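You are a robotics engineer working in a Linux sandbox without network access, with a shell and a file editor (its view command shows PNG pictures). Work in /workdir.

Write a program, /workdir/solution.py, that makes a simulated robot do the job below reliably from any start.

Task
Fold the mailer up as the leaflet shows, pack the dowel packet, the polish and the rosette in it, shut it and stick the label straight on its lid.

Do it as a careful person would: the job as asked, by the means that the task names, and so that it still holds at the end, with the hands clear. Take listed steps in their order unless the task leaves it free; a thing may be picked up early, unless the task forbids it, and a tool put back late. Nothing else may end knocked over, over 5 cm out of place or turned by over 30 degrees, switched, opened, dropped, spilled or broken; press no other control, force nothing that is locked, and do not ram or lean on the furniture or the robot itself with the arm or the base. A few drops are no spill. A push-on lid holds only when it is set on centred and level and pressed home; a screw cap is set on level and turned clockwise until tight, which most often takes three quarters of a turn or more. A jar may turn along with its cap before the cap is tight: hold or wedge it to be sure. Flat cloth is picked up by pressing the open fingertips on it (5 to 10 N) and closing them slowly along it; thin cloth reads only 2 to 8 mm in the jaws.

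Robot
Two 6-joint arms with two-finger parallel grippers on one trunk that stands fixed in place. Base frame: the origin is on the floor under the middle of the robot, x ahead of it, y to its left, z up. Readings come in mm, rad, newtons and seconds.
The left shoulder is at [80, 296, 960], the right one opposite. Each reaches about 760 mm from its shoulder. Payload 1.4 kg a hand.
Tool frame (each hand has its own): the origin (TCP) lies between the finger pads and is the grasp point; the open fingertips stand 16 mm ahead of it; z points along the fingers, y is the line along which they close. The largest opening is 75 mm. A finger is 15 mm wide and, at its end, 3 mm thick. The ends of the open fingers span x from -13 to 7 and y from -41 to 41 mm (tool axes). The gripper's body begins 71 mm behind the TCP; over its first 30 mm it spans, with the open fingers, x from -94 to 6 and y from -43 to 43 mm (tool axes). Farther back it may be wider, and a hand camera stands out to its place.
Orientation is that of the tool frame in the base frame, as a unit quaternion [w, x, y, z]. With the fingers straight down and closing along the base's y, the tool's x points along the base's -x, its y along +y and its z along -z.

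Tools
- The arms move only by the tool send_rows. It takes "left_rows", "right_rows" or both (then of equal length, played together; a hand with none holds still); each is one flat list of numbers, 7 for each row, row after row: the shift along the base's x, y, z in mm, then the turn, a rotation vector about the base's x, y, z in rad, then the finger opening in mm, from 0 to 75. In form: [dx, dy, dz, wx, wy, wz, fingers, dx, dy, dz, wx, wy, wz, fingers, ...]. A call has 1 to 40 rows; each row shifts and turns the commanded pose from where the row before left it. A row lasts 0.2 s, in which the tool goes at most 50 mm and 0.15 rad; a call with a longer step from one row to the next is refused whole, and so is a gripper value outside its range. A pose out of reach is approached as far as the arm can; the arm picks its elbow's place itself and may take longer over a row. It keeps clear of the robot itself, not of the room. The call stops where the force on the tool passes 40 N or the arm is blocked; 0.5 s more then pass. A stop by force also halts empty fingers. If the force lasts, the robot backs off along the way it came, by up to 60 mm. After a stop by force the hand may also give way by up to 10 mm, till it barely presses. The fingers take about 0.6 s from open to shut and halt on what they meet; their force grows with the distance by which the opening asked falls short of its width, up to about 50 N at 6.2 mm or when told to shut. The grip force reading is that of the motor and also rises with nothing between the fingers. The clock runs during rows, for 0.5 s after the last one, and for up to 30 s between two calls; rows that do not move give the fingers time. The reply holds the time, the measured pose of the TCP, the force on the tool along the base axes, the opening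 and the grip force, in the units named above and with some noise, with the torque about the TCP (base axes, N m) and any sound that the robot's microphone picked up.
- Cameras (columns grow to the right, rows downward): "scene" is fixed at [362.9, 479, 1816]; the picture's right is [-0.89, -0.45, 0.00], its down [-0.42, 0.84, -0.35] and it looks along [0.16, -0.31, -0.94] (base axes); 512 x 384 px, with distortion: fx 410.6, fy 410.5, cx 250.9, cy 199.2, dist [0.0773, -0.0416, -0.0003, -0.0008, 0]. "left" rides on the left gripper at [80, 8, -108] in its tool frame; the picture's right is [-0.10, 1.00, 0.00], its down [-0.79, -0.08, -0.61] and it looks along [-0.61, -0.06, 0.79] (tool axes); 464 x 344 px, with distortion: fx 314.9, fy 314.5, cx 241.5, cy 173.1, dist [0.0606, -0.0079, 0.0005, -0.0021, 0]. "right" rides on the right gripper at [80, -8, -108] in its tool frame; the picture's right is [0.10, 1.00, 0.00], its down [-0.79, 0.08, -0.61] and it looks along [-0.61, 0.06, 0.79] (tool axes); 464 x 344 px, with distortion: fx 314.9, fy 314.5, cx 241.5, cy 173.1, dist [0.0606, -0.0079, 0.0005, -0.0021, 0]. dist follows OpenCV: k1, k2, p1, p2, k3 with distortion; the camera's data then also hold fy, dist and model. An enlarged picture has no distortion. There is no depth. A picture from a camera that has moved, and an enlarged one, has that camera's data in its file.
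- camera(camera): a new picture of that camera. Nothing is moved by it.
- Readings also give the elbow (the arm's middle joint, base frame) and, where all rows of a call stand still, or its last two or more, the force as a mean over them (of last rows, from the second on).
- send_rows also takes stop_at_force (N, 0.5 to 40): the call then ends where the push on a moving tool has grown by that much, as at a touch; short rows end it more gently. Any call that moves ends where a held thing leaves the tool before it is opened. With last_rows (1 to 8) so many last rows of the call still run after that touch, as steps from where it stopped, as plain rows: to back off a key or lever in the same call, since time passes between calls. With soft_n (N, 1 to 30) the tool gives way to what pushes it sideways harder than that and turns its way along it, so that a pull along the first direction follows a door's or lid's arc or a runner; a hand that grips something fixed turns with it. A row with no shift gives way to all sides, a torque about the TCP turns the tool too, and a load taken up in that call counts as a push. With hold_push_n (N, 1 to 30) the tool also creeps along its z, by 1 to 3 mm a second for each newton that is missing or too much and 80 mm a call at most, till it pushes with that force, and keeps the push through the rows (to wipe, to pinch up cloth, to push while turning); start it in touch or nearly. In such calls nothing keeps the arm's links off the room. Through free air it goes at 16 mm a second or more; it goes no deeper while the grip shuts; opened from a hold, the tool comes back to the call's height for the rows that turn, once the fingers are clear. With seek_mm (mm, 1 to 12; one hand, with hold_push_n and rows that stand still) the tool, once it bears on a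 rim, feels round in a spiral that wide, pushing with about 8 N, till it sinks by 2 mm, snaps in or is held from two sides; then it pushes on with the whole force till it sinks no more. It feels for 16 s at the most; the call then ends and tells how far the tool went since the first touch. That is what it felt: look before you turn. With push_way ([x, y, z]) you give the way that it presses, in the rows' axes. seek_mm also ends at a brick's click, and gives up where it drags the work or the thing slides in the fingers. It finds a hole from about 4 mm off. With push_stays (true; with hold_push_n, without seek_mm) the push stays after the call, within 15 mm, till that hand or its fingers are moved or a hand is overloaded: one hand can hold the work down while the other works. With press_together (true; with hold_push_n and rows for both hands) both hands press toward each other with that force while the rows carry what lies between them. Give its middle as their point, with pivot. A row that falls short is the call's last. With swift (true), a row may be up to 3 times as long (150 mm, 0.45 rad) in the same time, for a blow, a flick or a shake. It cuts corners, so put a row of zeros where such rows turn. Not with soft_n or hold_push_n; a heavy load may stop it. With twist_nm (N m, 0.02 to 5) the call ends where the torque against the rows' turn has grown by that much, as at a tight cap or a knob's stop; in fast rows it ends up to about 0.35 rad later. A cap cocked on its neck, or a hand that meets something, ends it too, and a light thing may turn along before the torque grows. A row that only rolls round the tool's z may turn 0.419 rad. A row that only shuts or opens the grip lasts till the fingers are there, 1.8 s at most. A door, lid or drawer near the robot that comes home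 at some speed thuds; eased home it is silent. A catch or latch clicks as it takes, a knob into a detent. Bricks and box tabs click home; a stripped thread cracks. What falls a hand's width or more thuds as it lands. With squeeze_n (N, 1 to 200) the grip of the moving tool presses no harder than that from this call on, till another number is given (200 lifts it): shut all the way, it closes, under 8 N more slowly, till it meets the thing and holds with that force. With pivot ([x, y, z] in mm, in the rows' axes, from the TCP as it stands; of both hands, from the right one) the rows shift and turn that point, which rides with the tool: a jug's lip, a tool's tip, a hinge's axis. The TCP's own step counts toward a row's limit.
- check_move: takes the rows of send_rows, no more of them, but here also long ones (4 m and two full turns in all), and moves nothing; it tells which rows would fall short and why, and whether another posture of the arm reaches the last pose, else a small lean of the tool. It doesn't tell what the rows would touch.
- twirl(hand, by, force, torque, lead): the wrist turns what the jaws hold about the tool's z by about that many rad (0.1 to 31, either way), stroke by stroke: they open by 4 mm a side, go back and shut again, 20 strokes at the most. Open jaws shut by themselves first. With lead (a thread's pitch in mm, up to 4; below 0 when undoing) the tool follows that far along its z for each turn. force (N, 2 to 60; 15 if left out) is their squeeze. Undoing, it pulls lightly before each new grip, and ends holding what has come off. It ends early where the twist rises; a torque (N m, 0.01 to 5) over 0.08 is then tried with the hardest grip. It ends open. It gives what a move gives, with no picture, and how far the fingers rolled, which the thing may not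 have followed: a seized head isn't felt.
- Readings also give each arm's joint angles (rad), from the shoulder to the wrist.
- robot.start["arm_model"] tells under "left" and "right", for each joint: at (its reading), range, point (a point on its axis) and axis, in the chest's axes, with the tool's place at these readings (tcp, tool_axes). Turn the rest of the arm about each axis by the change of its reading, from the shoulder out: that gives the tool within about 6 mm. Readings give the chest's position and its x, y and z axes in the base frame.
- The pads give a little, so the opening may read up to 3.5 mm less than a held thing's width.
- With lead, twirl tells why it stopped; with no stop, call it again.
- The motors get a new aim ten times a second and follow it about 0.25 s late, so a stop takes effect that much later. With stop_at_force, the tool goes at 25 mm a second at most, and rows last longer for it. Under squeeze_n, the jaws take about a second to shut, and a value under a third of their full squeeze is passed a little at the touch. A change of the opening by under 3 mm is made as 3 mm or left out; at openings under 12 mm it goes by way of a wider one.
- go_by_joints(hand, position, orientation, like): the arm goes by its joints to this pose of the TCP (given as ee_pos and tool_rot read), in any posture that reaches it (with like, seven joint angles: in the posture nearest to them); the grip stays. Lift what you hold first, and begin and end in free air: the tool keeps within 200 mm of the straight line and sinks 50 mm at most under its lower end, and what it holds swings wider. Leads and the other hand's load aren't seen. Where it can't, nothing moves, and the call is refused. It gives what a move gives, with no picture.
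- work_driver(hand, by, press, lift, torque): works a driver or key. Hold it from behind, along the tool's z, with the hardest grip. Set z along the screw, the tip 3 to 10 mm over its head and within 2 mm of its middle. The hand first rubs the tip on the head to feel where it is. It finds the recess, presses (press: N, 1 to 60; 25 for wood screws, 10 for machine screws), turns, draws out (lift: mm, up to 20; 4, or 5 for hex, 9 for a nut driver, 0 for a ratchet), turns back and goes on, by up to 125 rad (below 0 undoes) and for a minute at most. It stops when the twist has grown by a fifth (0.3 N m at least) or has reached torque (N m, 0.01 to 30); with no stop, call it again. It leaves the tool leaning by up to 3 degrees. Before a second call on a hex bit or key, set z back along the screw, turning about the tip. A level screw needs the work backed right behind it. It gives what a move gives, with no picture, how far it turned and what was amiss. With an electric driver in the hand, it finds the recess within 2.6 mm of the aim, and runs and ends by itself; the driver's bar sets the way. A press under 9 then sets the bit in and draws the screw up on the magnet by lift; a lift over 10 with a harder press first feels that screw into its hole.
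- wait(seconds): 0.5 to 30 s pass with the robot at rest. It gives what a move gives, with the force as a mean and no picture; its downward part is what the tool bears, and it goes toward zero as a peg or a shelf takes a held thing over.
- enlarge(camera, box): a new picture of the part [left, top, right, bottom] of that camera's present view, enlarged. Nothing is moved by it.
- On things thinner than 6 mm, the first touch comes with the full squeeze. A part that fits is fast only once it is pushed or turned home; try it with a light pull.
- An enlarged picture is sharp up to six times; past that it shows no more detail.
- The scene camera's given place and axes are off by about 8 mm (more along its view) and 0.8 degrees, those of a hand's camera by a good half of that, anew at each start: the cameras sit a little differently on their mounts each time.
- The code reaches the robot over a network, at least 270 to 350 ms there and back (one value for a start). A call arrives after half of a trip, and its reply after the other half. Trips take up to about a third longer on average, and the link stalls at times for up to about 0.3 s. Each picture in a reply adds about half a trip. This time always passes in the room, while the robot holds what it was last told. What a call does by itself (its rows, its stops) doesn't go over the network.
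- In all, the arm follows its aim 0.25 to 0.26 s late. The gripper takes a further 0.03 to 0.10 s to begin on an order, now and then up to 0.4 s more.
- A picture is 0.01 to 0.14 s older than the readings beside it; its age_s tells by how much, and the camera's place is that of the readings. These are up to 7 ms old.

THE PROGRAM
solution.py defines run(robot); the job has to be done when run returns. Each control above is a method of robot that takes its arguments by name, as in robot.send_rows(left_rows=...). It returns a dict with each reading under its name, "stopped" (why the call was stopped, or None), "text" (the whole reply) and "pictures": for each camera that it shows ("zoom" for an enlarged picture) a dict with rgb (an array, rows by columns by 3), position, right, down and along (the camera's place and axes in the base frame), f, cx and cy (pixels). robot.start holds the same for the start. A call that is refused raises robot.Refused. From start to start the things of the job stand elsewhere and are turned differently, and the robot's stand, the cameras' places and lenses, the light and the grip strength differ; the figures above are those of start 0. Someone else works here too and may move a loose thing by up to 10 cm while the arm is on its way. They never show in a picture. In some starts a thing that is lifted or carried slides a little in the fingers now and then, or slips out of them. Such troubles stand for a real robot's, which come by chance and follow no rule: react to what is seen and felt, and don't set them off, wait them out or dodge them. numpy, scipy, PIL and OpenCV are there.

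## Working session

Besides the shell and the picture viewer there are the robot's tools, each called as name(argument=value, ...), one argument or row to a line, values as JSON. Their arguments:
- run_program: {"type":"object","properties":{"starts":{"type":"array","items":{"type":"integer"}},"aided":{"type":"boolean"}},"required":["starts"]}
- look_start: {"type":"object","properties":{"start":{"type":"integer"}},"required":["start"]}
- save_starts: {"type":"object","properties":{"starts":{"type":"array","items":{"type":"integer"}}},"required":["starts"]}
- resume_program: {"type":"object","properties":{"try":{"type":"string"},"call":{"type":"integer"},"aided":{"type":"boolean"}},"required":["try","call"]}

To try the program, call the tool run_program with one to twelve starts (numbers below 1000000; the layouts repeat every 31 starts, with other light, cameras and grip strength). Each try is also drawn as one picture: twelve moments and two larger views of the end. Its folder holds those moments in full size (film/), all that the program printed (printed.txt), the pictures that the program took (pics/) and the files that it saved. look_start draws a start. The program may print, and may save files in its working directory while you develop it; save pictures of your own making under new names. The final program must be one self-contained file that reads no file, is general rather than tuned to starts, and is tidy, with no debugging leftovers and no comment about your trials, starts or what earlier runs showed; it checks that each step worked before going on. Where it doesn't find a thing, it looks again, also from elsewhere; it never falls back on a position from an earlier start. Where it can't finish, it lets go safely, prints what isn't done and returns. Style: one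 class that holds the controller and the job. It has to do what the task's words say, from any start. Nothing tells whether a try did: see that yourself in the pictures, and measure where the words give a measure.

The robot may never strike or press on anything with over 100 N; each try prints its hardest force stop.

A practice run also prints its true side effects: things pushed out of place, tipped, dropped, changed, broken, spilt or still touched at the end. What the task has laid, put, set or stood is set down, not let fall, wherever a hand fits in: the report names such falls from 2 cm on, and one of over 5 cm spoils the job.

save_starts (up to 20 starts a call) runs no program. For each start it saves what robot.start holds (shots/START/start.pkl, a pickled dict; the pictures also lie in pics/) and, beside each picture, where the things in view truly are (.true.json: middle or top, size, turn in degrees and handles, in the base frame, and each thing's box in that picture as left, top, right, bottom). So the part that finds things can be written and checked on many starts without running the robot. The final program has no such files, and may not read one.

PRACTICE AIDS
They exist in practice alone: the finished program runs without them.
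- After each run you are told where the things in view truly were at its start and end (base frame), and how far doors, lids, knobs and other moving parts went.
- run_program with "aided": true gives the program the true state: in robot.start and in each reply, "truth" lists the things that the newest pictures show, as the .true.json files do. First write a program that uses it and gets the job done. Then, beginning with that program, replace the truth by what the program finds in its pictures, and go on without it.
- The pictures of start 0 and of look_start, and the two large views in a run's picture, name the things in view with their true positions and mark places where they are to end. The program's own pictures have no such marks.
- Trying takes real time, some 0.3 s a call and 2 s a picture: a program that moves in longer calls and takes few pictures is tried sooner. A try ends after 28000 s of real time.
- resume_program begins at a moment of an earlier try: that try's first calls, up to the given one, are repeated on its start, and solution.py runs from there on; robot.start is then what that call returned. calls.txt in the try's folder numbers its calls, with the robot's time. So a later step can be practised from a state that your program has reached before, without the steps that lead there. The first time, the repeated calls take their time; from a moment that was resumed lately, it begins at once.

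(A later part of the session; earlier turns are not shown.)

```bash
cd /workdir/dev; sed -n 320,460p src/10_head.py
```

```text
def panel_frames(angles):
    """For each panel, the turn and shift that take it from the flat blank to its folded place."""
    frames = {"base": (np.eye(3), np.zeros(3))}
    for name in NAMES[1:]:
        panel = PANELS[name]
        R, t = frames[panel["parent"]]
        folded = R @ turn(panel["axis"], angles[name])
        frames[name] = folded, t + (R - folded) @ panel["hinge"]
    return frames


def card_points(angles):
    return np.concatenate([PANELS[name]["points"] @ R.T + t for name, (R, t) in panel_frames(angles).items()])


def placed(angles, name, point):
    """Where a point of a panel, given in the flat blank's frame, has got to."""
    R, t = panel_frames(angles)[name]
    return R @ point + t


def touching(angles, name, point, R, lead):
    """Where a pad's tip is when its finger touches a panel's face near a point on it, and the way that it pushes.

    The finger is the one on the side of the tool's y given by lead; with lead 0 the fingers are shut."""
    (axes, shift), face = panel_frames(angles)[name], -1 if point[2] else 1
    finger = np.concatenate([FINGER * [1, side, 1] for side in ([lead] if lead else [1, -1])]) @ R.T @ axes
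    depth = (face * finger[over(name, finger + point), 2]).max(initial=0)
    return axes @ (point - face * depth * Z) + shift, face * axes[:, 2]


def sole(R, opening=0.0):
    """How far the fingers' lowest corner lies below the middle of their tips, for one or many sets of axes."""
    return -(np.concatenate([FINGER * [1, s, 1] + s * opening / 2 * Y for s in (1, -1)]) @ R[..., 2, :].T).min(0)


def finger_gap(card, tips, Rs, openings):
    """How near the fingers come to a tree of the card's points, up to 7 mm, in one or many poses."""
    local = np.concatenate([FINGER * [1, s, 1] + np.multiply.outer(openings, [s * Y / 2]) for s in (1, -1)], -2)
    return card.query(tips[..., None, :] + local @ Rs.swapaxes(-1, -2), distance_upper_bound=7)[0].min(-1, initial=7)


def limited(v, most):
    return v * min(1, most / (np.linalg.norm(v) + 1e-9))


def span(rest):
    """How far a crease that rests at an angle bends on before it gives way."""
    return max(rest, 0) * (1 / KEEPS - 1) + GIVE


def spring(name, rest, angle):
    """The moment with which a crease resists at an angle."""
    return PANELS[name]["moment"] * np.clip((angle - rest) / span(rest), 0.02, 1)


def sprung(angle):
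    """The angle to which a crease springs back from this one."""
    return KEEPS * (angle - GIVE)


def bowed(angles, names, point, push):
    """The angles of the creases between a push on a point and the crease that it works on."""
    panels = {name: PANELS[name] for name in names}
    return {name: angles[name] + span(angles[name]) * min(push * (point - p["hinge"]) @ p["out"] / p["moment"], 1)
            for name, p in panels.items()}


def needed_press(holds, tips, forces):
    """How hard each of some points must be held down, for the mailer neither to slide nor to tip under these pushes."""
    twist = np.abs(cross(tips - holds[:, None], forces)[..., 2]) / np.where(np.abs(holds[:, :1]) < 93.2, 90, 45)
    press = (forces[:, 2] + (np.linalg.norm(forces[:, :2], axis=1) + twist) / 0.55).max(1)
    for way, edge in ((X, 93.2), (-X, 93.2), (Y, 51.6), (-Y, 51.6)):
        tipping = (forces[:, 2] * (edge - tips @ way) + forces @ way * tips[:, 2]).max()
        lever = edge - holds @ way
        hinged = tipping + forces[:, 2].max() * 60 * (lever < -53) - 65
        press = np.maximum(press, np.where(lever > 0, (tipping - 50) / np.maximum(lever, 1), hinged))
    return press


def side_wall(side, outer, bend):
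    """A side wall's three angles, from the first and the sum of the other two."""
    top = np.interp(bend, (0, 75, 180), (0, 72, 86))
    return {f"{side} outer wall": outer, f"{side} wall top": top, f"{side} inner wall": bend - top}


def bend_of(angles, side):
    return angles[f"{side} wall top"] + angles[f"{side} inner wall"]


def row_and_ears(side):
    return [f"{side} {part}" for part in ("outer wall", "back ear", "front ear")]


def locked(angles, side):
    return angles[f"{side} outer wall"] > 80 and bend_of(angles, side) > 160


def pushed_back(angles):
    """The folds with an open lid as far back as a hand that reaches under it may push it."""
    return {**angles, "lid": 23} if 23 < angles["lid"] < 50 else angles


def stop(tip, R, opening=0.0, folds=None, force=0 * Z):
    """A pose on a hand's way in the box's frame, with the folds that have changed by then and the push it takes."""
    return dict(tip=tip, R=R, opening=opening, folds=folds or {}, force=force)


def shifted(way, shift):
    return [{**s, "tip": s["tip"] + shift} for s in way]


def fold(name, lay_out, action, *outcomes):
    """A step of the folding: its name, what lays out its work, its action, and the angles that should or may come of it."""
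    return name, lay_out, action, outcomes


def cast(origin, directions, frames):
    """The panel that each ray meets first (-1 for none), and how far off."""
    first, distance = np.full(len(directions), -1), np.full(len(directions), 1e5)
    for name, (R, t) in frames.items():
        o, d = (origin - t) @ R, directions @ R
        far = ((CARD if o[2] > CARD / 2 else 0) - o[2]) / np.where(d[:, 2] == 0, 1e-9, d[:, 2])
        hit = over(name, o + far[:, None] * d) & (far > 0) & (far < distance)
        first[hit], distance[hit] = NAMES.index(name), far[hit]
    return first, distance


def box_frame(place):
    return turn(Z, place[2]), vec(place[0], place[1], TABLE)


class Failure(Exception):
    """A step that could not be done."""
```

```bash
cd /workdir/dev; sed -n 1,135p src/60_fold.py
```

```text
    # ---------------------------------------------------------------- the ways of the fingers

    @staticmethod
    def base_area(xs=(-70, 70), ys=(-36, 36)):
        return [(*xs, *ys, 0)]

    @staticmethod
    def side_areas(angles):
        """Where the side walls can be held down while they lie flat."""
        return [(s * inner, s * outer, -38, 38, drawback) for side, s in SIDES.items()
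                for inner, outer, drawback in ((103, 140, 2), (158, 190, 3))
                if angles[f"{side} outer wall"] < 4 and bend_of(angles, side) < 8]

    def scoop_work(self, angles, name):
        """The pad of an open finger catches the far edge of a row of flat panels and lifts them round a crease."""
        panel = PANELS[name]
        push, reach = -panel["out"], ROWS[name][1]

        def script(across, tilt, lean, flip):
            R = pusher(push, tilt, lean, flip)
            hinge = (panel["hinge"] + across * panel["axis"] + flip * 35 * R[:, 1]) * [1, 1, 0] + sole(R, 70) * Z
            way = [stop(hinge - (reach + 5) * push + height * Z, R, 70) for height in (40, 0)]
            for angle in np.linspace(0, 40, 6):
                tipped = turn(panel["axis"], angle)
                force = tipped @ (5 * push + (angle > 0) * panel["moment"] / reach * Z)
                way.append(stop(hinge - reach * tipped @ push, R, 70, {name: angle}, force))
            return way

        choices = [(abs(lean) / 8 + (tilt - 5) / 6, across, tilt, lean, flip) for across, tilt, lean, flip in
                   product((-27, 27), (5, 14), (-24, -12, 0, 12, 24), (1, -1))]
        return self.lay_out(angles, [name], script, choices, self.presses(self.base_area()))

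    def crease_work(self, angles, side):
        """The shut fingers raise a side wall, bend its upper part over the ears and press that down outside them."""
        s, names = SIDES[side], [f"{side} {part}" for part in ("outer wall", "wall top", "inner wall")]
        # The three creases' angles, the fingertips' distance from the last one, and their push.
        marks = [(92, 20, 6, 34, 1.5), (92, 38, 8, 36, 2), (92, 56, 10, 34, 2), (92, 72, 10, 28, 2), (90, 84, 10, 26, 2.5),
                 (74, 72, 8, 23, 1.5), (60, 84, 10, 22, 2), (46, 98, 10, 22, 2.5), (32, 110, 10, 22, 2.5),
                 (17, 122, 10, 22, 3), (2, 138, 10, 22, 3)]

        def script(across, tilt, lean, flip):
            way = self.swing_way(angles, names[0], 88, -s * across, (tilt, -10), lean, flip)
            R = pusher(-s * X, 17, lean, flip)
            for *folds, reach, push in marks:
                folds = dict(zip(names, folds))
                tip, normal = touching({**angles, **folds}, names[2], vec(s * (153 + reach), across, 0), R, 0)
                way.append(stop(tip, R, 0, folds, push * normal))
            return way + [stop(tip - 25 * normal, R), stop(tip - 25 * normal + 25 * s * X + 20 * Z, R)]

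        choices = [(lean / 10 + (45 - tilt) / 5 + abs(y) / 12, y, tilt, -s * lean, flip) for y, tilt, lean, flip in
                   product((-24, -12, 0), (45, 35), (5, 15, 25, 35), (1, -1))]
        return self.lay_out(angles, row_and_ears(side), script, choices, self.presses(self.base_area((-10 * s, -70 * s))))

    def notch_work(self, angles):
        """The fingers spread in the front wall's notch and lift the wall."""
        hinge = PANELS["front wall"]["hinge"]

        def script(share, lean, flip):
            R = pusher(X, 0, lean, flip)
            way = [stop(vec(0, -105, height), R) for height in (40, 0)]
            for angle in np.linspace(0, 45, 6):
                tipped = turn(X, -angle)
                grip = hinge + tipped @ (-46 * Y)
                held = turn(X, -share * angle)
                way.append(stop(grip + held @ vec(0, -6.4, -1.5), held @ R, 18, {"front wall": angle},
                                tipped @ Z * min(angle / 8, 1) * PANELS["front wall"]["moment"] / 46))
            return way

        choices = [(10 * (0.6 - share) + abs(lean) / 3, share, lean, flip)
                   for share, lean, flip in product((0.6, 0.4, 0.2), (-2, -8, -15), (1, -1))]
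        return self.lay_out(angles, ["front wall"], script, choices, self.presses(self.base_area(ys=(-30, 15))))

    @staticmethod
    def swing_way(angles, name, top, across, tilts, lean, flip):
        """The shut fingers go under the end of a raised row of panels and push it round its first crease."""
        panel, rest, (last, length, near) = PANELS[name], angles[name], ROWS[name]
        way = []
        for angle in rest + (top - rest) * np.linspace(0, 1, int((top - rest) / 14) + 3) ** 1.2:
            reach = np.interp(angle, (75, 120), (length - 13, near))
            point = (panel["hinge"] + across * panel["axis"] + reach * panel["out"]) * [1, 1, 0]
            chain = [n for n in PANELS[last]["chain"]
                     if name in PANELS[n]["chain"] and (point - PANELS[n]["hinge"]) @ panel["out"] > 0]
            R = pusher(-panel["out"], np.interp(angle, (45, 130), tilts), lean, flip)
            push = spring(name, rest, angle) / (reach + 3)
            folds = {**bowed(angles, chain[:-1], point, push), name: angle}
            tip, normal = touching({**angles, **folds}, chain[0], point, R, 0)
            tip[2] = max(tip[2], 1.5 + sole(R))
            way.append(stop(tip, R, 0, folds, push * normal))
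        first = way[0]
        outside = first["tip"] + np.interp(rest, (15, 60), (26, 14)) * panel["out"] + 14 * max(-cos(rest), 0) * Z
        return [stop(outside + 45 * Z + 8 * panel["out"], first["R"]), stop(outside, first["R"])] + way

    def swing_work(self, angles, name, top):
        areas = self.side_areas(angles) + ([] if top > 130 else self.base_area())
        offsets = (-75, -30, 30, 75) if name == "front wall" else (-52, 0, 52)
        choices = [(abs(lean) / 10 + abs(tilts[0] - 45) / 5, across, tilts, lean, flip) for across, tilts, lean, flip in
                   product(offsets, ((45, 45), (45, 20), (35, 0)), (-35, -15, 0, 15, 35), (1, -1))]
        return self.lay_out(angles, [name], partial(self.swing_way, angles, name, top), choices, self.presses(areas))

    @staticmethod
    def upright(angles):
        """How far the back wall may rise without bringing the wings into the way of a side wall that is still straight."""
        straight = any(bend_of(angles, side) < 55 for side in SIDES)
        return max(89 - 0.53 * angles["lid"], 80) if straight else 90

    def lean_work(self, angles):
        """A back wall that has risen too far is pushed back by way of its lid."""
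        def script(across, tilt, lean, flip):
            R, way = pusher(Y, tilt, lean, flip), []
            for share in np.linspace(-0.1, 1, 6):
                folds = {"back wall": angles["back wall"] + share * (self.upright(angles) - 18 - angles["back wall"]),
                         "lid": angles["lid"] - 9 * share}
                tip, normal = touching({**angles, **folds}, "lid", vec(across, 185, CARD), R, 0)
                way.append(stop(tip, R, 0, folds, abs(share) * normal))
            return [stop(way[0]["tip"] - 12 * Y - back * R[:, 2], R) for back in (45, 0)] + way

        choices = [(abs(lean) / 10 + abs(across) / 40, across, tilt, lean, flip)
                   for across, tilt, lean, flip in product((-45, 0, 45), (35, 45, 55), (-30, -15, 0, 15, 30), (1, -1))]
        return self.lay_out(angles, ["lid"], script, choices, self.presses(self.base_area() + self.side_areas(angles)))

    def upright_work(self, angles, name):
        """A creased wall that has been pushed back is pushed upright: the back wall by way of a wing of its lid."""
        if name == "front wall":
            return self.swing_work(angles, name, 93)

        def script(side, tilt, lean, flip):
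            R, way = pusher(-Y, tilt, -SIDES[side] * lean, flip), []
            for angle in np.linspace(angles[name] - 3, self.upright(angles) + 1, 6):
                tip, normal = touching({**angles, name: angle}, f"{side} wing", vec(SIDES[side] * 106, 165, 0), R, 0)
                way.append(stop(tip, R, 0, {name: angle}, 0.4 * normal))
            return [stop(way[0]["tip"] + 10 * Y - back * R[:, 2], R) for back in (45, 0)] + way

        choices = [(abs(lean - 50) / 10, side, tilt, lean, flip)
                   for side, tilt, lean, flip in product(SIDES, (-10, 5, 20, 35), (20, 35, 50, 65), (1, -1))]
```

```bash
cd /workdir/dev; cat src/70_do.py
```

```text
    # ---------------------------------------------------------------- working on the card

    def at(self, tip, R=None, opening=None, force=None, **_):
        """A stop for a move, from its values in the box's frame."""
        M, origin = box_frame(self.place)
        pushes = force is not None and force.any()
        return origin + M @ tip, None if R is None else M @ R, opening, M @ force if pushes else None

    def tip(self, hand):
        M, origin = box_frame(self.place)
        return (self.pose(hand)[0] - origin) @ M

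    def touch_down(self, hand, tip):
        """Lower the fingers till they bear on what lies at about this place; tells how much higher they are."""
        self.move(hand, self.at(tip + 8 * Z), step=12, exact=3)
        self.move(hand, self.at(tip + 3 * Z), exact=1.2)
        self.move(hand, self.at(tip, force=-3 * Z), self.at(tip, force=-5 * Z))
        self.st(hand, "touch")
        return (self.tip(hand)[2] - tip[2]) * Z

    def take_hold(self, hand, tip, force):
        """Press the mailer down with a force or, with none, clamp its wall."""
        if not force:
            if self.move(hand, self.at(tip), step=12, exact=1.5):
                self.move(hand, (None, None, 0), rest=2)
            if not 0.8 < self.width(hand) < 15:
                raise Failure(f"the {hand} hand missed its hold")
            return
        self.move(hand, self.at(tip + 5 * Z), step=12, exact=2.5)
        press = [self.at(tip, force=-share * force * Z) for share in (0, 0.3, 0.6, 1)]
        if not self.move(hand, *press, step=6):
            raise Failure(f"the {hand} hand cannot hold the mailer down")

    def let_go(self, hand, hold):
        if hold[0]["opening"] == CLAMP:
            self.move(hand, (None, None, CLAMP), rest=1)
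        self.move(hand, self.at(hold[0]["tip"] + 4 * Z), self.at(**hold[1]), step=12)

    def follow(self, hand, way):
        """Go along a way stop by stop, pushing harder where the fingers lag; tells how many stops were reached."""
        extra = 0 * Z
        for i, s in enumerate(way):
            for again in (True, False):
                free = self.move(hand, self.at(**{**s, "force": s["force"] + extra}), step=12)
                self.st(hand, f"{[round(a) for a in s['folds'].values()]} plan {s['force'].round(1)} extra {extra.round(1)}")
                self.watch()
                lag = s["tip"] - self.tip(hand)
                if np.linalg.norm(lag) > (26 if free and again else 17 if free or again else 7):
                    return i
                J = box_frame(self.place)[0].T @ self.true_pose(hand, self.aim[hand])[2][:3]
                extra = limited(extra + 0.7 * np.linalg.solve(J / STIFFNESS @ J.T + 0.3 * np.eye(3), lag), 3)
                if np.linalg.norm(lag) < (3 if s is way[-1] or not free else 12):
                    break
        return len(way)

    def swing(self, hand, way):
        self.move(hand, self.at(**way[1]), step=12, exact=1.5)
        reached = self.follow(hand, way[2:])
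        self.peek()
        self.retrace(hand, way[:reached + 3])

    def sweep(self, hand, way):
        """Push a stiff flap round, the harder the less it yields, and keep up with the holding hand as that gives way."""
        def target(s):
            held, axes = self.pose(OTHER[hand])
            return rest + (held - rest) * [1, 1, 0] + exp(log(axes @ rest_axes.T) * Z) @ (self.at(**s)[0] - rest)

        (rest, rest_axes), extra = self.pose(OTHER[hand]), 0 * Z
        self.move(hand, self.at(**way[1]), step=12, exact=1.5)
        self.move(hand, self.at(way[2]["tip"]))
        for i in range(3, len(way)):
            _, R, _, force = self.at(**way[i])
            spin = cross(unit(self.at(**way[i - 1])[3]), unit(force))
            extra = exp(spin) @ extra
            for _ in range(4):
                self.move(hand, (target(way[i]), R, 0, force + extra), step=12)
                lag = cross(unit(spin), cross(target(way[i]) - self.pose(hand)[0], unit(spin)))
                outward = unit(cross(force, spin))
                self.st(hand, f"{[round(a) for a in way[i]['folds'].values()]} plan {way[i]['force'].round(1)} extra {(extra @ box_frame(self.place)[0]).round(1)} lag {lag @ unit(force):.1f}/{np.linalg.norm(lag):.1f} held {((target(way[i]) - self.at(**way[i])[0]) @ box_frame(self.place)[0]).round(1)}")
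                self.watch()
                extra = limited(extra + 0.12 * lag - outward * max((extra + 0.12 * lag) @ outward - 0.8, 0), 4)
                if lag @ unit(force) < 3:
                    break
            if lag @ unit(force) < -13:
                return self.move(hand, (self.pose(hand)[0] - 60 * R[:, 2],), step=10)
            if lag @ unit(force) > 10:
                break
        self.peek()
        self.retrace(hand, way[:i + 1])

    def retrace(self, hand, way):
        """Go back along a way, so that the card springs back gently."""
        self.move(hand, *(self.at(**{**s, "force": None}) for s in way[-2::-1]), step=25)

    def crease(self, hand, way):
        self.move(hand, self.at(**way[1]), step=12, exact=1.5)
        reached = self.follow(hand, way[2:-2])
        if reached < len(way) - 7:
            return self.retrace(hand, way[:reached + 3])
        self.move(hand, *(self.at(**s) for s in way[-2:]), step=10)
        self.peek()

    def roll(self, hand, way):
        """The jaws rise as they close on the double wall, so that its tab clears the base, and pinch it till it clicks."""
        self.move(hand, self.at(**way[1]), step=12, exact=1.5)
        inward, clicks = np.sign(way[6]["force"]) * X, self.clicks
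        reached = self.follow(hand, way[2:6] + shifted(way[6:7], 6 * inward))
        way = shifted(way, np.clip((self.tip(hand) - way[6]["tip"]) @ inward - 1, -2, 5) * inward)
        reached += self.follow(hand, way[7:-4]) if reached == 5 else 0
        if reached < len(way) - 7:
            tip, R = self.pose(hand)
            return self.move(hand, (tip, None, 74), (tip - 60 * R[:, 2],), step=8)
        self.move(hand, *(self.at(**s) for s in way[-4:-1]), step=2.5, rest=1, squeeze_n=20)
        for pinch in range(3):
            self.move(hand, (None, None, 0), rest=4, squeeze_n=20)
            self.st(hand, "pinched")
            self.peek()
            self.move(hand, self.at(self.tip(hand), force=-4 * Z), rest=2, step=3, squeeze_n=8)
            self.move(hand, self.at(self.tip(hand)), (None, None, 15), step=1.5, rest=2)
            self.st(hand, "eased")
            self.peek()
            if self.clicks > clicks:
                break
            self.move(hand, self.at(self.tip(hand) + 5 * Z, None, 18), step=3)
        self.move(hand, (None, None, way[-1]["opening"]), self.at(**way[-1]), step=8)

    def scoop(self, hand, way):
        way = shifted(way, self.touch_down(hand, way[1]["tip"]))
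        self.move(hand, self.at(way[2]["tip"], force=1.3 * way[2]["force"] - 3 * Z), step=3, rest=2)
        self.st(hand, "loaded")
        self.move(hand, *(self.at(**s) for s in way[2:]), step=5, rest=2)
        self.st(hand, "up")
        self.peek()
        self.move(hand, self.at(way[-1]["tip"]), self.at(way[-1]["tip"] - 25 * unit(way[2]["force"])), step=8)

    def spread_in_notch(self, hand, tip):
        """Set the shut fingers on the table in the flat front wall's notch and spread them; tells how much higher they are."""
        self.move(hand, self.at(tip + self.touch_down(hand, tip), None, 18, vec(0, 1.5, -4)), step=3, rest=2)
        self.st(hand, "spread")
        self.closeup(hand)
        return (self.tip(hand)[2] - tip[2]) * Z

    def lift_by_notch(self, hand, way):
        way = shifted(way, self.spread_in_notch(hand, way[1]["tip"]))
        self.follow(hand, way[3:])
        self.closeup(hand)
        self.peek()
        self.move(hand, *(self.at(**{**s, "force": None}) for s in way[-2:4:-1]))
        self.move(hand, (None, None, 0), rest=1)
        self.move(hand, self.at(self.tip(hand) + vec(0, -25, 25)))

    def shut(self, hand, way):
        self.move(hand, self.at(**way[1]), step=12, exact=1.5)
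        reached = self.follow(hand, way[2:-1])
        self.peek()
        opening = None if reached == len(way) - 3 else 70
        self.move(hand, self.at(self.tip(hand), None, opening), self.at(self.tip(hand) + 25 * Z), step=6)
        self.move(hand, self.at(**way[-1]), self.at(**way[0]))

    def fetch(self, name, grip):
        """Take a thing off the table with the right hand, unless it has been moved; tells whether it is held."""
        middle = self.things[name]["middle"]
        tip, R = grip_pose(middle * [1, 1, 0] + TABLE * Z, *grip)
        self.go("right", tip + 70 * Z, R, 75)
        self.move("right", (tip + 38 * Z,), exact=2)
        pic = self.look("right")
        seen = self.find_things(pic).get(name)
        aside = np.linalg.norm(cross(unit(seen["middle"] - pic["at"]), middle - pic["at"])) if seen else np.inf
        self.note("before", name, aside, seen and ((seen["middle"] - middle).round(1), seen["match"]))
        if aside < 10 or self.tries[f"pack the {name}"] % 3 == 2 and not 16 < aside < np.inf:
            self.move("right", (tip + 20 * Z,), (tip,), step=8, exact=2)
            self.st("right", "round it")
            if self.pose("right")[0][2] - tip[2] < 6:
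                self.move("right", (None, None, 0), rest=3, squeeze_n=11)
                self.st("right", "gripped")
            if not self.holding(name):
                self.move("right", (None, None, 75), rest=1)
        self.move("right", (tip + 70 * Z,), step=10)
        return self.holding(name)

    def put_back(self, thing, grip):
        tip, R = grip_pose(thing["middle"] * [1, 1, 0] + TABLE * Z, *grip)
        self.go("right", tip + 70 * Z, R, load=28)
        self.move("right", (tip,), step=8, exact=2)
        self.move("right", (None, None, 75), rest=2)
        self.move("right", (tip + 70 * Z,))

    def holding(self, name):
        return any(size and -6 < self.width("right") - size < 5 for size in THINGS[name][:2])

    def set_down(self, name, plan):
        """Carry a thing into the tray and let go of it, unless it has slipped from the fingers."""
        way, (x, y, *_, yaw) = plan["way"], plan["settings"][1:]
        self.go("right", *self.at(**way[0])[:2], load=28)
        self.refine("right")
        self.move("right", self.at(way[1]["tip"]), exact=1.5)
        if not self.holding(name):
            return
        self.move("right", *(self.at(s["tip"]) for s in way[2:]), step=8, exact=2)
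        self.st("right", "down")
        self.peek()
        self.packed[name] = block((x, y), THINGS[name], yaw) + (CARD - TABLE) * Z
        self.move("right", (None, None, self.width("right") + 9), rest=3)
        self.move("right", *(self.at(s["tip"]) for s in way[-2::-1]), step=8)

    def peel(self, hand, grip):
        """Take the label by its free end and peel it off the feeder; tells whether it is off."""
        tips, R = self.peel_way(*grip)
        self.go(hand, tips[0], R, 34)
        self.move(hand, (tips[1],), exact=2)
        self.move(hand, (tips[2],), step=8, exact=1.5)
        self.move(hand, (None, None, 0), rest=3)
        self.st(hand, "pinched")
        self.move(hand, *((tip,) for tip in tips[3:]), step=5)
        self.st(hand, "peeled")
        left = self.find_label(self.zoom(self.label[0], 330))
        return self.width(hand) > 0.15 or left is None or np.linalg.norm(left[0] - self.label[0]) > 10

    def lay(self, hand, side, grip):
        """Carry the label to the lid, see how it sits in the fingers, and lay it on."""
        way = self.lay_way(side, grip)
        self.go(hand, *self.at(**way[0])[:2], load=70)
        self.refine(hand)
        self.move(hand, self.at(**way[1]), exact=1.5)
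        way = self.lay_way(side, grip, *self.held_label(hand, side))
        self.move(hand, self.at(**way[1]), exact=1.5)
        self.peek()
        for s in way[2:6]:
            self.move(hand, self.at(**s), step=5, exact=None if s is way[5] else 2)
        self.peek()
        self.carried = {}
        self.move(hand, self.at(**way[6]), step=3, rest=2)
        self.move(hand, self.at(**way[7]), step=3)
        self.move(hand, self.at(**way[8]))

    def dab(self, hand, way):
        for s in way[1:-1]:
            self.move(hand, self.at(s["tip"] + 8 * Z), exact=3)
            self.move(hand, *(self.at(s["tip"], force=-force * Z) for force in (0, 3, 5)), step=4, rest=3)
            self.st(hand, "dab")
            self.move(hand, self.at(s["tip"] + 12 * Z), step=6)
        self.move(hand, self.at(**way[-1]))

    def carry_out(self, plan, action):
        """One hand holds the card, if need be, while the other works."""
        hand, hold = plan["hand"], plan.get("hold")
        self.note("plan", hand, plan["settings"], plan["score"], *((hold[0]["tip"], hold[0]["R"][:, 2], hold[0]["R"][:, 1], hold[0]["opening"], plan["press"]) if hold else ()))
        self.park(*SIDES)
        if hold:
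            self.go(OTHER[hand], *self.at(**hold[1])[:3])
            self.refine(OTHER[hand])
        try:
            if hold:
                self.take_hold(OTHER[hand], hold[0]["tip"], plan["press"])
                self.st(OTHER[hand], "hold")
            self.go(hand, *self.at(**plan["way"][0])[:3])
            self.refine(hand)
            action(hand, plan["way"])
            self.park(hand)
        finally:
            if hold:
                self.let_go(OTHER[hand], hold)

    def slide(self, hand, grip, path):
        """Take the mailer by a handle and slide it through a row of places."""
        def pose(place):
            return self.handle_pose(hand, grip, *box_frame(place))

        self.park(OTHER[hand])
        tip, R = pose(self.place)
        pressed, spread = grip["R"] is None, 0 < grip["opening"] < 20
        free, held = (0, grip["opening"]) if spread else (grip["opening"], 0)
        self.go(hand, tip - 45 * R[:, 2], R, free)
        self.refine(hand)
        path = uniform_filter1d(np.r_[[self.place], path[1:], path[-1:]], 3, axis=0, mode="nearest")
        if spread and grip["tip"][2] < 5:
            grip = {**grip, "tip": grip["tip"] + self.spread_in_notch(hand, grip["tip"] * [1, 1, 0])}
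        elif not self.move(hand, pose(self.place), step=12, exact=None if pressed else 1.2):
            return self.move(hand, (tip - 45 * R[:, 2],))
        self.move(hand, (*pose(self.place), held, -6 * Z if pressed else None), rest=1)
        self.st(hand, "taken")
        for first in range(1, len(path), 4):
            if spread and self.width(hand) > held - 0.6 or not spread and not pressed and self.width(hand) < 0.8:
                break
            stops = []
            for place in path[first:first + 4]:
                ahead = unit(pose(place)[0] - pose(self.place)[0] + 1e-6)
                stops.append((*pose(place), held, 3 * ahead - 6 * Z if pressed else None))
                self.place = place
            self.move(hand, *stops, step=10)
            self.st(hand, "slid")
        tip, R = self.pose(hand)
        self.place = self.place + (tip - pose(self.place)[0]) * [1, 1, 0]
        self.move(hand, (tip, None, free), rest=1)
        self.move(hand, (tip - 35 * R[:, 2],))
```

```bash
cd /workdir/dev; cat src/80_job.py
```

```text
    # ---------------------------------------------------------------- the job

    def look_round(self):
        """Find the things that are still to be packed, and all else that is in the way."""
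        self.park(*SIDES)
        pic = self.look()
        if self.label is None:
            self.note_label(self.find_label(pic))
        self.things.update({name: thing for name, thing in self.find_things(pic).items() if name not in self.packed})
        self.find_clutter(pic)

    def get_ready(self):
        """Find all things, and calibrate both arms and all cameras on the flat blank."""
        self.park(*SIDES)
        self.sightings, self.fix = [], {hand: ARM_USUAL.copy() for hand in SIDES}
        self.place = self.find_blank(self.look())
        if self.place is None:
            raise Failure("the blank cannot be found")
        M, origin = box_frame(self.place)
        pic = self.zoom(origin + M @ BALANCE, 640)
        self.place = self.fit_edges([pic], (20, 14, 9, 6, 3, 2), (15, 5))["place"]
        self.note("sight", self.sight(pic), self.place)
        self.find_table(self.look())
        self.look_round()
        for hand in SIDES:
            self.survey(hand)
            self.park(hand)
            self.check_unmoved()
        self.label = None
        self.find_table(self.look())
        self.look_round()
        self.check()

    def next_folds(self, angles, best):
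        """The folds that may come next: their names, their works, their actions, and what should or may come of them."""
        def end_height(name):
            face, reach, _ = ROWS[name]
            return placed(angles, face, (PANELS[name]["hinge"] + reach * PANELS[name]["out"]) * [1, 1, 0])[2]

        def swing(name, top):
            return fold(f"raise the {name}", partial(self.swing_work, angles, name, top), self.swing, {name: sprung(top)})

        def side_fold(side):
            outer, bend = f"{side} outer wall", bend_of(angles, side)
            if bend >= 55:
                return fold(f"roll the {outer}", partial(self.roll_work, angles, side), self.roll,
                            side_wall(side, 89, 179), side_wall(side, 48, 115))
            if end_height(outer) < 7 and angles[outer] < 45:
                return fold(f"lift the {outer}", partial(self.scoop_work, angles, outer), self.scoop, {outer: 12})
            return fold(f"crease the {outer}", partial(self.crease_work, angles, side), self.crease,
                        side_wall(side, 18, 73), side_wall(side, 48, 20))

        if end_height("front wall") < 5.5:
            return [fold("lift the front wall", partial(self.notch_work, angles), self.lift_by_notch, {"front wall": 15})]
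        if best["front wall"] < 33:
            return [swing("front wall", 88)]
        if end_height("back wall") < 8:
            return [fold("lift the lid", partial(self.scoop_work, angles, "back wall"), self.scoop, {"back wall": 0, "lid": 7})]
        if best["back wall"] < 82:
            return [swing("back wall", 158)]
        if best["front wall"] < 81:
            return [swing("front wall", 166)]
        sides = [side for side in SIDES if not locked(angles, side)]
        ears = [fold(f"turn in the {ear}", partial(self.ear_work, angles, ear), self.swing, {ear: 92, PANELS[ear]["parent"]: 68})
                for ear in (f"{side} {end} ear" for side in sides for end in ("back", "front")) if angles[ear] < 72]
        walls = [fold(name, partial(self.upright_work, angles, wall), self.swing, {wall: 82})
                 for wall, least in (("back wall", 73), ("front wall", 76)) for name in [f"set the {wall} upright"]
                 if angles[wall] < least - 2 * self.tries[name] and len(sides) == 2]
        straight = [side for side in sides if bend_of(angles, side) < 55]
        failed = sum(self.tries[f"crease the {side} outer wall"] for side in straight)
        if straight and angles["back wall"] > self.upright(angles) + max(2.5 - 3 * failed, 0) + 2 * self.tries["lean the lid back"]:
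            walls.append(fold("lean the lid back", partial(self.lean_work, angles), self.swing,
                              {"back wall": self.upright(angles) - 2}))
        return ears or walls or [side_fold(side) for side in straight or sides]

    def next_flaps(self, angles, best):
        """The folds that may come next on the lid. Only the spring of its tuck holds it shut, so that is bent sparingly."""
        lowered, home = angles["lid"] + angles["back wall"] - 90, {"lid": 90, "tuck": 90, "back wall": 90}
        if lowered > 86 - self.tries["press the lid home"]:
            return []
        if lowered > 60:
            return [fold("press the lid home", partial(self.home_work, angles), self.shut, home)]
        if angles["tuck"] < 56 - 2 * self.tries["fold the tuck"] and min(angles[wing] for wing in LID_FLAPS[1:]) < 30:
            top = 122 + 4 * self.tries["fold the tuck"]
            return [fold("fold the tuck", partial(self.tuck_work, angles, top), self.sweep, {"tuck": 64})]
        wings = [fold(f"fold the {wing}", partial(self.wing_work, angles, wing), self.sweep, {wing: 92})
                 for wing in LID_FLAPS[1:] if angles[wing] < 80]
        return wings or [fold("put the tuck in", partial(self.enter_work, angles), self.shut,
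                              {**home, "lid": 76, "tuck": 98}, {"lid": 40, "tuck": 68})]

    def relocate(self, works):
        """Slide the mailer to where the first of these pieces of work can be done, and as many more as can be."""
        self.tries["slide"] += 1
        self.look_round()
        places, costs, first_leg = self.routes()
        best = self.best_place(works, places, costs)
        if best is None:
            raise Failure("there is no place at which the hands reach the mailer")
        target = places[best]
        for _ in range(6):
            offsets = np.c_[places[:, :2] - target[:2], 3 * wrap(places[:, 2] - target[2])]
            leg = first_leg(np.linalg.norm(offsets, axis=1).argmin())
            self.note("target", target, leg and (leg[0], len(leg[2]), leg[2][-1]))
            if leg is None:
                return
            self.slide(*leg)
            self.check()
            if np.linalg.norm(np.r_[self.place[:2] - target[:2], 3 * wrap(self.place[2] - target[2])]) < 30:
                return
            places, costs, first_leg = self.routes()

    def outlook(self, next_folds, count=6):
        """The works of the folds ahead, if each comes out as it should."""
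        angles, best, works = self.angles, self.best, []
        while len(works) < count and (folds := next_folds(angles, best)):
            works.append(folds[0][1]())
            angles = {**angles, **folds[0][3][0]}
            best = {name: max(best[name], angle) for name, angle in angles.items()}
        return works

    def fold_once(self, next_folds):
        """Make one of the next folds, or slide the mailer to where that can be done; tells whether any was left."""
        self.best = {name: max(self.best[name], angle) for name, angle in self.angles.items()}
        folds = next_folds(self.angles, self.best)
        for name, lay_out, action, outcomes in folds:
            work = lay_out()
            work["cost"] += min(self.tries[name], 2) * self.rng.uniform(-2, 2, len(work["cost"]))
            plan = self.choose(work, self.place)
            self.note("fold", name, plan and plan["score"])
            if plan and plan["score"] > -12 - 10 * self.tries["slide"]:
                self.begin(name)
                self.carry_out(plan, action)
                self.mark("done")
                self.check(*outcomes)
                self.mark(name)
                return True
        if folds:
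            self.relocate(self.outlook(next_folds))
            self.mark("relocated")
        return bool(folds)

    def shut_once(self):
        """With its tuck folded the mailer is hard to slide, so it first goes to where the whole lid can be worked on."""
        if not self.tries["fold the tuck"] and not self.tries["slide"]:
            works = self.outlook(self.next_flaps)
            if not all((plan := self.choose(work, self.place)) and plan["score"] > 4 for work in works):
                self.relocate(works)
                self.mark("relocated")
        return self.fold_once(self.next_flaps)

    def begin(self, name):
        """Count a try at something, and give up what never comes out right."""
        self.tries[name] += 1
        self.tries["slide"] = 0
        if self.tries[name] > 9:
            raise Failure(f"it does not work to {name}")

    def search(self, hand, find, near):
        """What a function finds in a hand's pictures: first where it is thought to be, then all over the table."""
        spots = [vec(self.edge + x, y, TABLE) for x, y in ((120, -330), (320, -330), (320, -110), (120, -110), (220, 110))]
        for spot in spots if near is None else [near, near, *spots]:
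            q, _, Rs = self.views(hand, spot, 15, (220, 320))
            if len(q):
                self.travel(hand, q[np.argmin(4 * Rs[:, 2, 2] + np.abs(q - self.aim[hand]).max(1))], 75)
                if found := find(self.look(hand)):
                    return found
        return None

    def locate(self, name):
        """Find a thing on the table from above, and then more exactly with the right hand's camera; tells whether it is there."""
        self.look_round()
        self.note("from above", name, name in self.things and (self.things[name]["middle"].round(1), self.things[name]["yaw"], self.things[name]["match"]))
        found = self.search("right", lambda pic: self.find_things(pic).get(name), self.things.get(name, {}).get("middle"))
        self.note("from near", name, found and (found["middle"].round(1), found["yaw"], found["match"]), self.truth.get(name))
        if found:
            self.things[name] = found
            self.map_room()
        return bool(found)

    def pack(self, name):
        """One try at packing a thing; tells whether it is still to be packed."""
        if name in self.packed:
            return False
        if not self.locate(name):
            raise Failure(f"the {name} cannot be found")
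        work = self.pack_work(self.angles, name)
        plan = self.choose(work, self.place)
        self.note("pack", name, plan and (plan["score"], plan["settings"]))
        if plan is None:
            self.relocate([work] + [self.pack_work(self.angles, other) for other in self.things if other != name])
            self.mark("relocated")
            return True
        self.begin(f"pack the {name}")
        grip = plan["settings"][5]
        if self.fetch(name, grip):
            thing = self.things.pop(name)
            self.map_room()
            try:
                self.set_down(name, plan)
            finally:
                if name not in self.packed and self.holding(name):
                    self.put_back(thing, grip)
            self.check()
            self.mark("packed")
        return name not in self.packed

    def take_label(self):
        """One try at taking the label off its feeder, once the lid is within reach; tells whether it is still there."""
        self.look_round()
        if self.label:
            self.note_label(self.find_label(self.zoom(self.label[0], 330)))
        else:
            self.note_label(self.search("right", self.find_label, None))
        if not self.label:
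            raise Failure("the label cannot be found")
        work = self.label_work(self.angles, *self.label_grips())
        plan = self.choose(work, self.place)
        if plan is None:
            self.relocate([work, self.dab_work(self.angles, LABEL_SPOT)])
            return True
        hand, grip = plan["hand"], plan["settings"][2]
        self.note("label", hand, plan["settings"], plan["score"], self.label, self.truth.get("label"))
        self.begin("take the label")
        self.note_label(self.search(hand, self.find_label, self.label[0]))
        self.note("near", self.label)
        if self.peel(hand, grip):
            self.carried = {hand: grip}
        return not self.carried

    def lay_label(self):
        """One try at laying the label on the lid; tells whether it is still held."""
        if not self.carried:
            return False
        (hand, grip), = self.carried.items()
        work = self.label_work(self.angles, hand, [(0, grip)])
        plan = self.choose(work, self.place)
        if plan is None:
            self.relocate([work])
        else:
            self.lay(hand, *plan["settings"][1:])
        return bool(self.carried)

    def label_on_lid(self):
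        """The label's middle in the box's frame, and how far it is from straight."""
        self.check()
        M, origin = box_frame(self.place)
        found = self.find_label(self.zoom(origin + M @ LABEL_SPOT, 330), LABEL_SPOT[2])
        found = found or self.search("right", partial(self.find_label, height=LABEL_SPOT[2]), origin + M @ LABEL_SPOT)
        self.note("on lid", found and ((found[0] - origin) @ M, wrap(found[1] - self.place[2], 90)), self.truth.get("label"))
        if not found or (np.abs((found[0] - origin) @ M)[:2] > (70, 25)).any():
            raise Failure("the label is not on the lid")
        return (found[0] - origin) @ M, wrap(found[1] - self.place[2], 90)

    def press_label(self):
        """One try at pressing the label on; tells whether that is still to be done."""
        work = self.dab_work(self.angles, self.label_on_lid()[0])
        plan = self.choose(work, self.place)
        if plan is None:
            self.relocate([work])
            return True
        self.carry_out(plan, self.dab)
        if abs(skew := self.label_on_lid()[1]) > 5:
            print(f"Not done: the label sits {abs(skew):.0f} degrees askew.")
        return False

    def persist(self, step):
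        """Repeat a step while something is left of it; after a failure, take stock and try again."""
        failure, failures = None, 0
        while failures < 6:
            try:
                if failure and step != self.get_ready:
                    self.check()
                if self.tries["slide"] > 6:
                    raise Failure("the mailer cannot be slid to where the hands reach it")
                if not step():
                    return
                failure = None
            except Failure as error:
                failure, failures = error, failures + 1
                self.note("FAILURE", error, self.where(error))
        raise failure

    def steps(self):
        return {"find the blank": self.get_ready, "fold up the tray": partial(self.fold_once, self.next_folds),
                **{f"pack the {name}": partial(self.pack, name) for name in THINGS},
                "shut the mailer": self.shut_once, "take the label": self.take_label,
                "lay it on the lid": self.lay_label, "press it on": self.press_label}

    def run(self):
        steps = self.steps()
        try:
            for name in list(steps):
                self.persist(steps[name])
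                del steps[name]
                self.mark("STEP " + name)
        except Failure as failure:
            print(f"Not done: {', '.join(steps)}, because {failure}.")
        for hand in self.away[::-1]:
            try:
                self.park(hand)
            except Failure as failure:
                print(f"Not done: clear the {hand} hand away, because {failure}.")


def run(robot):
    MailerJob(robot).run()
```

```bash
cd /workdir/dev; cat l.sh; ./l.sh 083 1085 1170 230
```

```text
#!/bin/sh
# usage: l.sh RUN FROM TO
for f in /workdir/runs/$1*; do
awk -F'[][]' -v a=${2:-0} -v b=${3:-99999} '$2>=a && $2<=b || $2==""' $f/log.txt | sed 's/[rl][bf]e=[0-9]* //g; s/fw=\(89\|90\) //g; s/[lr][wi][tw]=[0-9]* //g; s/[lr]ow=\(89\|90\) //g; s/rerr //; s/, /,/g' | cut -c1-${4:-200}
done
[1085] match 1 78.1 254.6 ['right wing']
[1087] match 2 78.7 473.5 []
[1087] seen [403.4,104.2,-101.2] bw=90 l=9 t=48 lw=89 rw=93 | true bw=89 rw=93 lw=88 l=7 t=49 (([407.0,106.0,743.0],-101.0),([403.0,106.0,741.0],-101.0)) 3.1
[1087] MARK fold the right wing t 3132.9
[1087] fold put the tuck in 7.8
[1087] plan left (3.0,(-3,30),0,-1) 7.8
[1090] refine left [0.8,-1.8,0.2] 107.1 140
[1092] [9,48] plan [0. 0. 0.] extra [0. 0. 0.] l tipM [-0.5,25.6,172.3] err [-0.5,0.1,0.2] 0.3 F [-0.9,-2.7,-1.5] g 34.7
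[1093]  bw=89 rw=93 lw=88 l=7 t=49 | in ([407.0,106.0,743.0],-101.0)
[1094] [16,60] plan [-0.  -0.  -1.4] extra [ 0.1 -0.  -0.1] l tipM [-1.9,8.3,155.2] err [-1.9,-1.2,-5.1] 1.2 F [-0.5,2.4,2.0] g 40.6
[1095]  bw=90 rw=93 lw=88 l=16 t=63 | in ([407.0,106.0,743.0],-101.0)
[1096] [38,43] plan [-0.  -0.  -1.8] extra [ 0.1 -0.   1.1] l tipM [-0.9,-22.0,140.1] err [-0.9,5.1,-0.2] 0.8 F [-0.2,2.6,1.6] g 34.7
[1097]  bw=91 rw=93 lw=88 l=26 t=66 | in ([402.0,106.0,744.0],-101.0)
[1098] [36,86] plan [-0. -0. -2.] extra [ 0.3 -0.5  1.3] l tipM [0.5,-21.3,118.4] err [0.5,-7.0,2.6] 1.7 F [-0.7,-2.6,2.3] g 46.8
[1099]  bw=91 rw=93 lw=88 l=33 t=85 | in ([402.0,105.0,743.0],-101.0)
[1100] [44,104] plan [-0.  -0.  -2.1] extra [0.3 0.2 0.3] l tipM [0.6,-17.5,98.3] err [0.6,-8.0,2.8] 1.8 F [1.5,-0.9,2.8] g 55.2
[1101]  bw=91 rw=93 lw=88 l=37 t=103 | in ([403.0,105.0,743.0],-101.0)
[1102] [50,123] plan [-0.  -0.  -2.3] extra [ 0.4  1.1 -0.8] l tipM [1.3,-11.2,87.0] err [1.3,-2.8,1.5] 0.8 F [0.2,0.1,4.7] g 43.7
[1103]  bw=91 rw=93 lw=88 l=43 t=126 | in ([404.0,104.0,743.0],-101.0)
[1104] [68,116] plan [-0.  -0.  -2.2] extra [ 0.3  1.5 -1.4] l tipM [1.3,-16.3,69.8] err [1.3,4.2,2.6] 0.9 F [-1.6,0.5,3.3] g 41.2
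[1105]  bw=91 rw=93 lw=88 l=60 t=129 | in ([404.0,104.0,743.0],-100.0)
[1106] [70,105] plan [-0.  -0.  -1.9] extra [ 0.2  1.2 -1.5] l tipM [0.6,-20.2,65.6] err [0.6,8.0,3.5] 1.6 F [0.1,1.7,1.4] g 39.7
[1107]  bw=91 rw=93 lw=88 l=64 t=131 | in ([402.0,106.0,743.0],-100.0)
[1108] [74,100] plan [-0.  -0.  -2.5] extra [-0.1 -0.1 -0.6] l tipM [0.3,-23.5,70.2] err [0.3,8.8,3.3] 1.8 F [0.0,-0.7,2.9] g 45.0
[1109]  bw=91 rw=93 lw=88 l=62 t=120 | in ([402.0,106.0,743.0],-100.0)
[1110] [78,97] plan [-0.  -0.  -2.8] extra [-0.1 -1.  -0.3] l tipM [-0.5,-35.1,68.0] err [-0.5,5.1,1.8] 0.9 F [-0.4,-0.6,4.1] g 55.2
[1111]  bw=91 rw=93 lw=88 l=66 t=103 | in ([400.0,107.0,743.0],-101.0)
[1112] [78,97] plan [-0.  -0.  -2.8] extra [ 0.1 -1.4 -0.5] l tipM [-3.7,-44.2,62.2] err [-3.7,-4.0,-4.1] 1.0 F [-0.4,1.0,3.7] g 55.2
[1113]  bw=91 rw=93 lw=88 l=73 t=101 | in ([393.0,110.0,743.0],-100.0)
[1114] peek bw=91 rw=93 lw=88 l=74 t=101 | in ([393.0,110.0,743.0],-100.0)
[1117] MARK done t 3199.7
[1120] match 1 71.2 204.5 ['tuck']
[1123] match 2 68.3 396.2 []
[1123] seen [393.0,105.3,-100.9] fw=88 bw=95 l=38 t=77 lw=89 rw=95 | true bw=91 rw=93 lw=88 l=42 t=76 (([396.0,108.0,743.0],-100.0),([392.0,108.0,741.0],-100.0)) 6.6
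[1123] MARK put the tuck in t 3213.9
[1123] fold put the tuck in 15.3
[1123] plan left (1.6666666666666667,(-7,30),0,1) 15.3
[1127] refine left [-0.2,-1.1,1.8] 98.4 140
[1129] [38,77] plan [0. 0. 0.] extra [0. 0. 0.] l tipM [-0.2,-21.4,107.5] err [-0.2,-0.6,1.0] 0.4 F [-0.6,-2.5,0.2] g 63.5
[1130]  bw=91 rw=93 lw=88 l=43 t=76 | in ([396.0,108.0,743.0],-100.0)
[1131] [36,89] plan [-0.  -0.  -1.4] extra [-0.   0.1 -0.3] l tipM [-0.4,-17.8,99.3] err [-0.3,-1.2,-2.5] 0.5 F [-0.9,-2.2,0.5] g 63.5
[1132]  bw=91 rw=93 lw=88 l=48 t=76 | in ([403.0,107.0,743.0],-100.0)
[1133] [49,72] plan [-0.  -0.  -1.8] extra [0.1 0.1 0.4] l tipM [-0.5,-24.8,87.2] err [-0.5,3.1,-1.0] 0.7 F [-0.3,2.4,2.9] g 72.5
[1134]  bw=91 rw=93 lw=88 l=57 t=75 | in ([403.0,107.0,743.0],-100.0)
[1135] [44,86] plan [-0. -0. -2.] extra [ 0.2 -0.2  0.8] l tipM [0.4,-25.0,87.7] err [0.4,-1.6,-4.2] 0.5 F [1.4,2.1,0.6] g 62.6
[1136]  bw=91 rw=93 lw=88 l=56 t=76 | in ([398.0,107.0,743.0],-101.0)
[1137] [51,104] plan [-0.  -0.  -2.1] extra [ 0.2 -0.1  1.9] l tipM [-0.3,-18.2,79.4] err [-0.3,-5.2,6.2] 1.3 F [0.9,-1.1,4.7] g 72.5
[1138]  bw=91 rw=93 lw=88 l=59 t=78 | in ([402.0,107.0,743.0],-100.0)
[1139] [52,123] plan [-0.  -0.  -2.3] extra [ 0.   0.6 -0. ] l tipM [-0.3,-18.0,71.8] err [-0.3,-4.8,-4.2] 1.3 F [0.5,1.3,1.4] g 49.0
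[1140]  bw=91 rw=93 lw=88 l=70 t=89 | in ([408.0,106.0,743.0],-100.0)
[1141] [62,116] plan [-0.  -0.  -2.2] extra [-0.   0.8  0.9] l tipM [-0.4,-25.5,65.4] err [-0.4,0.0,-1.7] 0.3 F [1.1,0.8,2.3] g 40.9
[1142]  bw=91 rw=93 lw=88 l=75 t=84 | in ([409.0,105.0,743.0],-101.0)
[1143] [65,105] plan [-0.  -0.  -1.9] extra [0.1 0.4 1.6] l tipM [1.1,-29.5,63.7] err [1.1,3.8,1.8] 0.7 F [0.5,1.1,0.4] g 40.9
[1144]  bw=91 rw=93 lw=88 l=75 t=83 | in ([407.0,105.0,743.0],-101.0)
[1145] [69,100] plan [-0.  -0.  -2.5] extra [ 0.1 -0.2  1.8] l tipM [3.0,-31.7,70.0] err [3.0,5.6,3.3] 1.4 F [-0.7,-0.6,1.7] g 47.1
[1146]  bw=91 rw=93 lw=88 l=71 t=75 | in ([406.0,104.0,743.0],-101.0)
[1147] [73,97] plan [-0.  -0.  -2.8] extra [-0.1 -0.5  1.4] l tipM [1.3,-41.7,67.7] err [1.3,3.6,1.7] 1.1 F [-1.0,-0.8,1.6] g 54.2
[1148]  bw=91 rw=93 lw=88 l=75 t=75 | in ([402.0,106.0,743.0],-100.0)
[1149] [73,97] plan [-0.  -0.  -2.8] extra [-0.2 -0.7  1.1] l tipM [-1.2,-45.9,65.6] err [-1.2,-0.6,-0.4] 0.2 F [0.0,0.9,2.1] g 54.2
[1150]  bw=91 rw=93 lw=88 l=77 t=75 | in ([399.0,108.0,743.0],-100.0)
[1151] peek bw=91 rw=93 lw=88 l=77 t=75 | in ([399.0,108.0,743.0],-100.0)
[1154] MARK done t 3280.1
[1155] match 1 74.9 225.6 ['tuck']
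[1157] match 2 76.7 420.4 []
[1157] seen [384.7,109.0,-101.5] fw=94 bw=95 l=43 t=78 lw=90 rw=94 | true bw=91 rw=93 lw=88 l=46 t=75 (([387.0,110.0,743.0],-101.0),([383.0,111.0,741.0],-101.0)) 5.9
[1157] MARK put the tuck in t 3290.3
[1157] fold put the tuck in 14.9
[1157] Traceback (most recent call last):
  File "/workdir/dev/wrap.py",line 82,in go_on
    s.persist(step);s.mark('STEP '+name)
    ~~~~~~~~~^^^^^^
  File "/workdir/dev/job.py",line 2522,in persist
    if not step():
           ~~~~^^
  File "/workdir/dev/job.py",line 2396,in shut_once
    return self.fold_once(self.next_flaps)
           ~~~~~~~~~~~~~~^^^^^^^^^^^^^^^^^
  File "/workdir/dev/job.py",line 2378,in fold_once
    self.begin(name)
    ~~~~~~~~~~^^^^^^
  File "/workdir/dev/wrap.py",line 88,in begin
                                          ^^^^^^^^^^^^^^^^^^^^^^^^^^^^^^^^^
TimeoutError: tries put the tuck in
```

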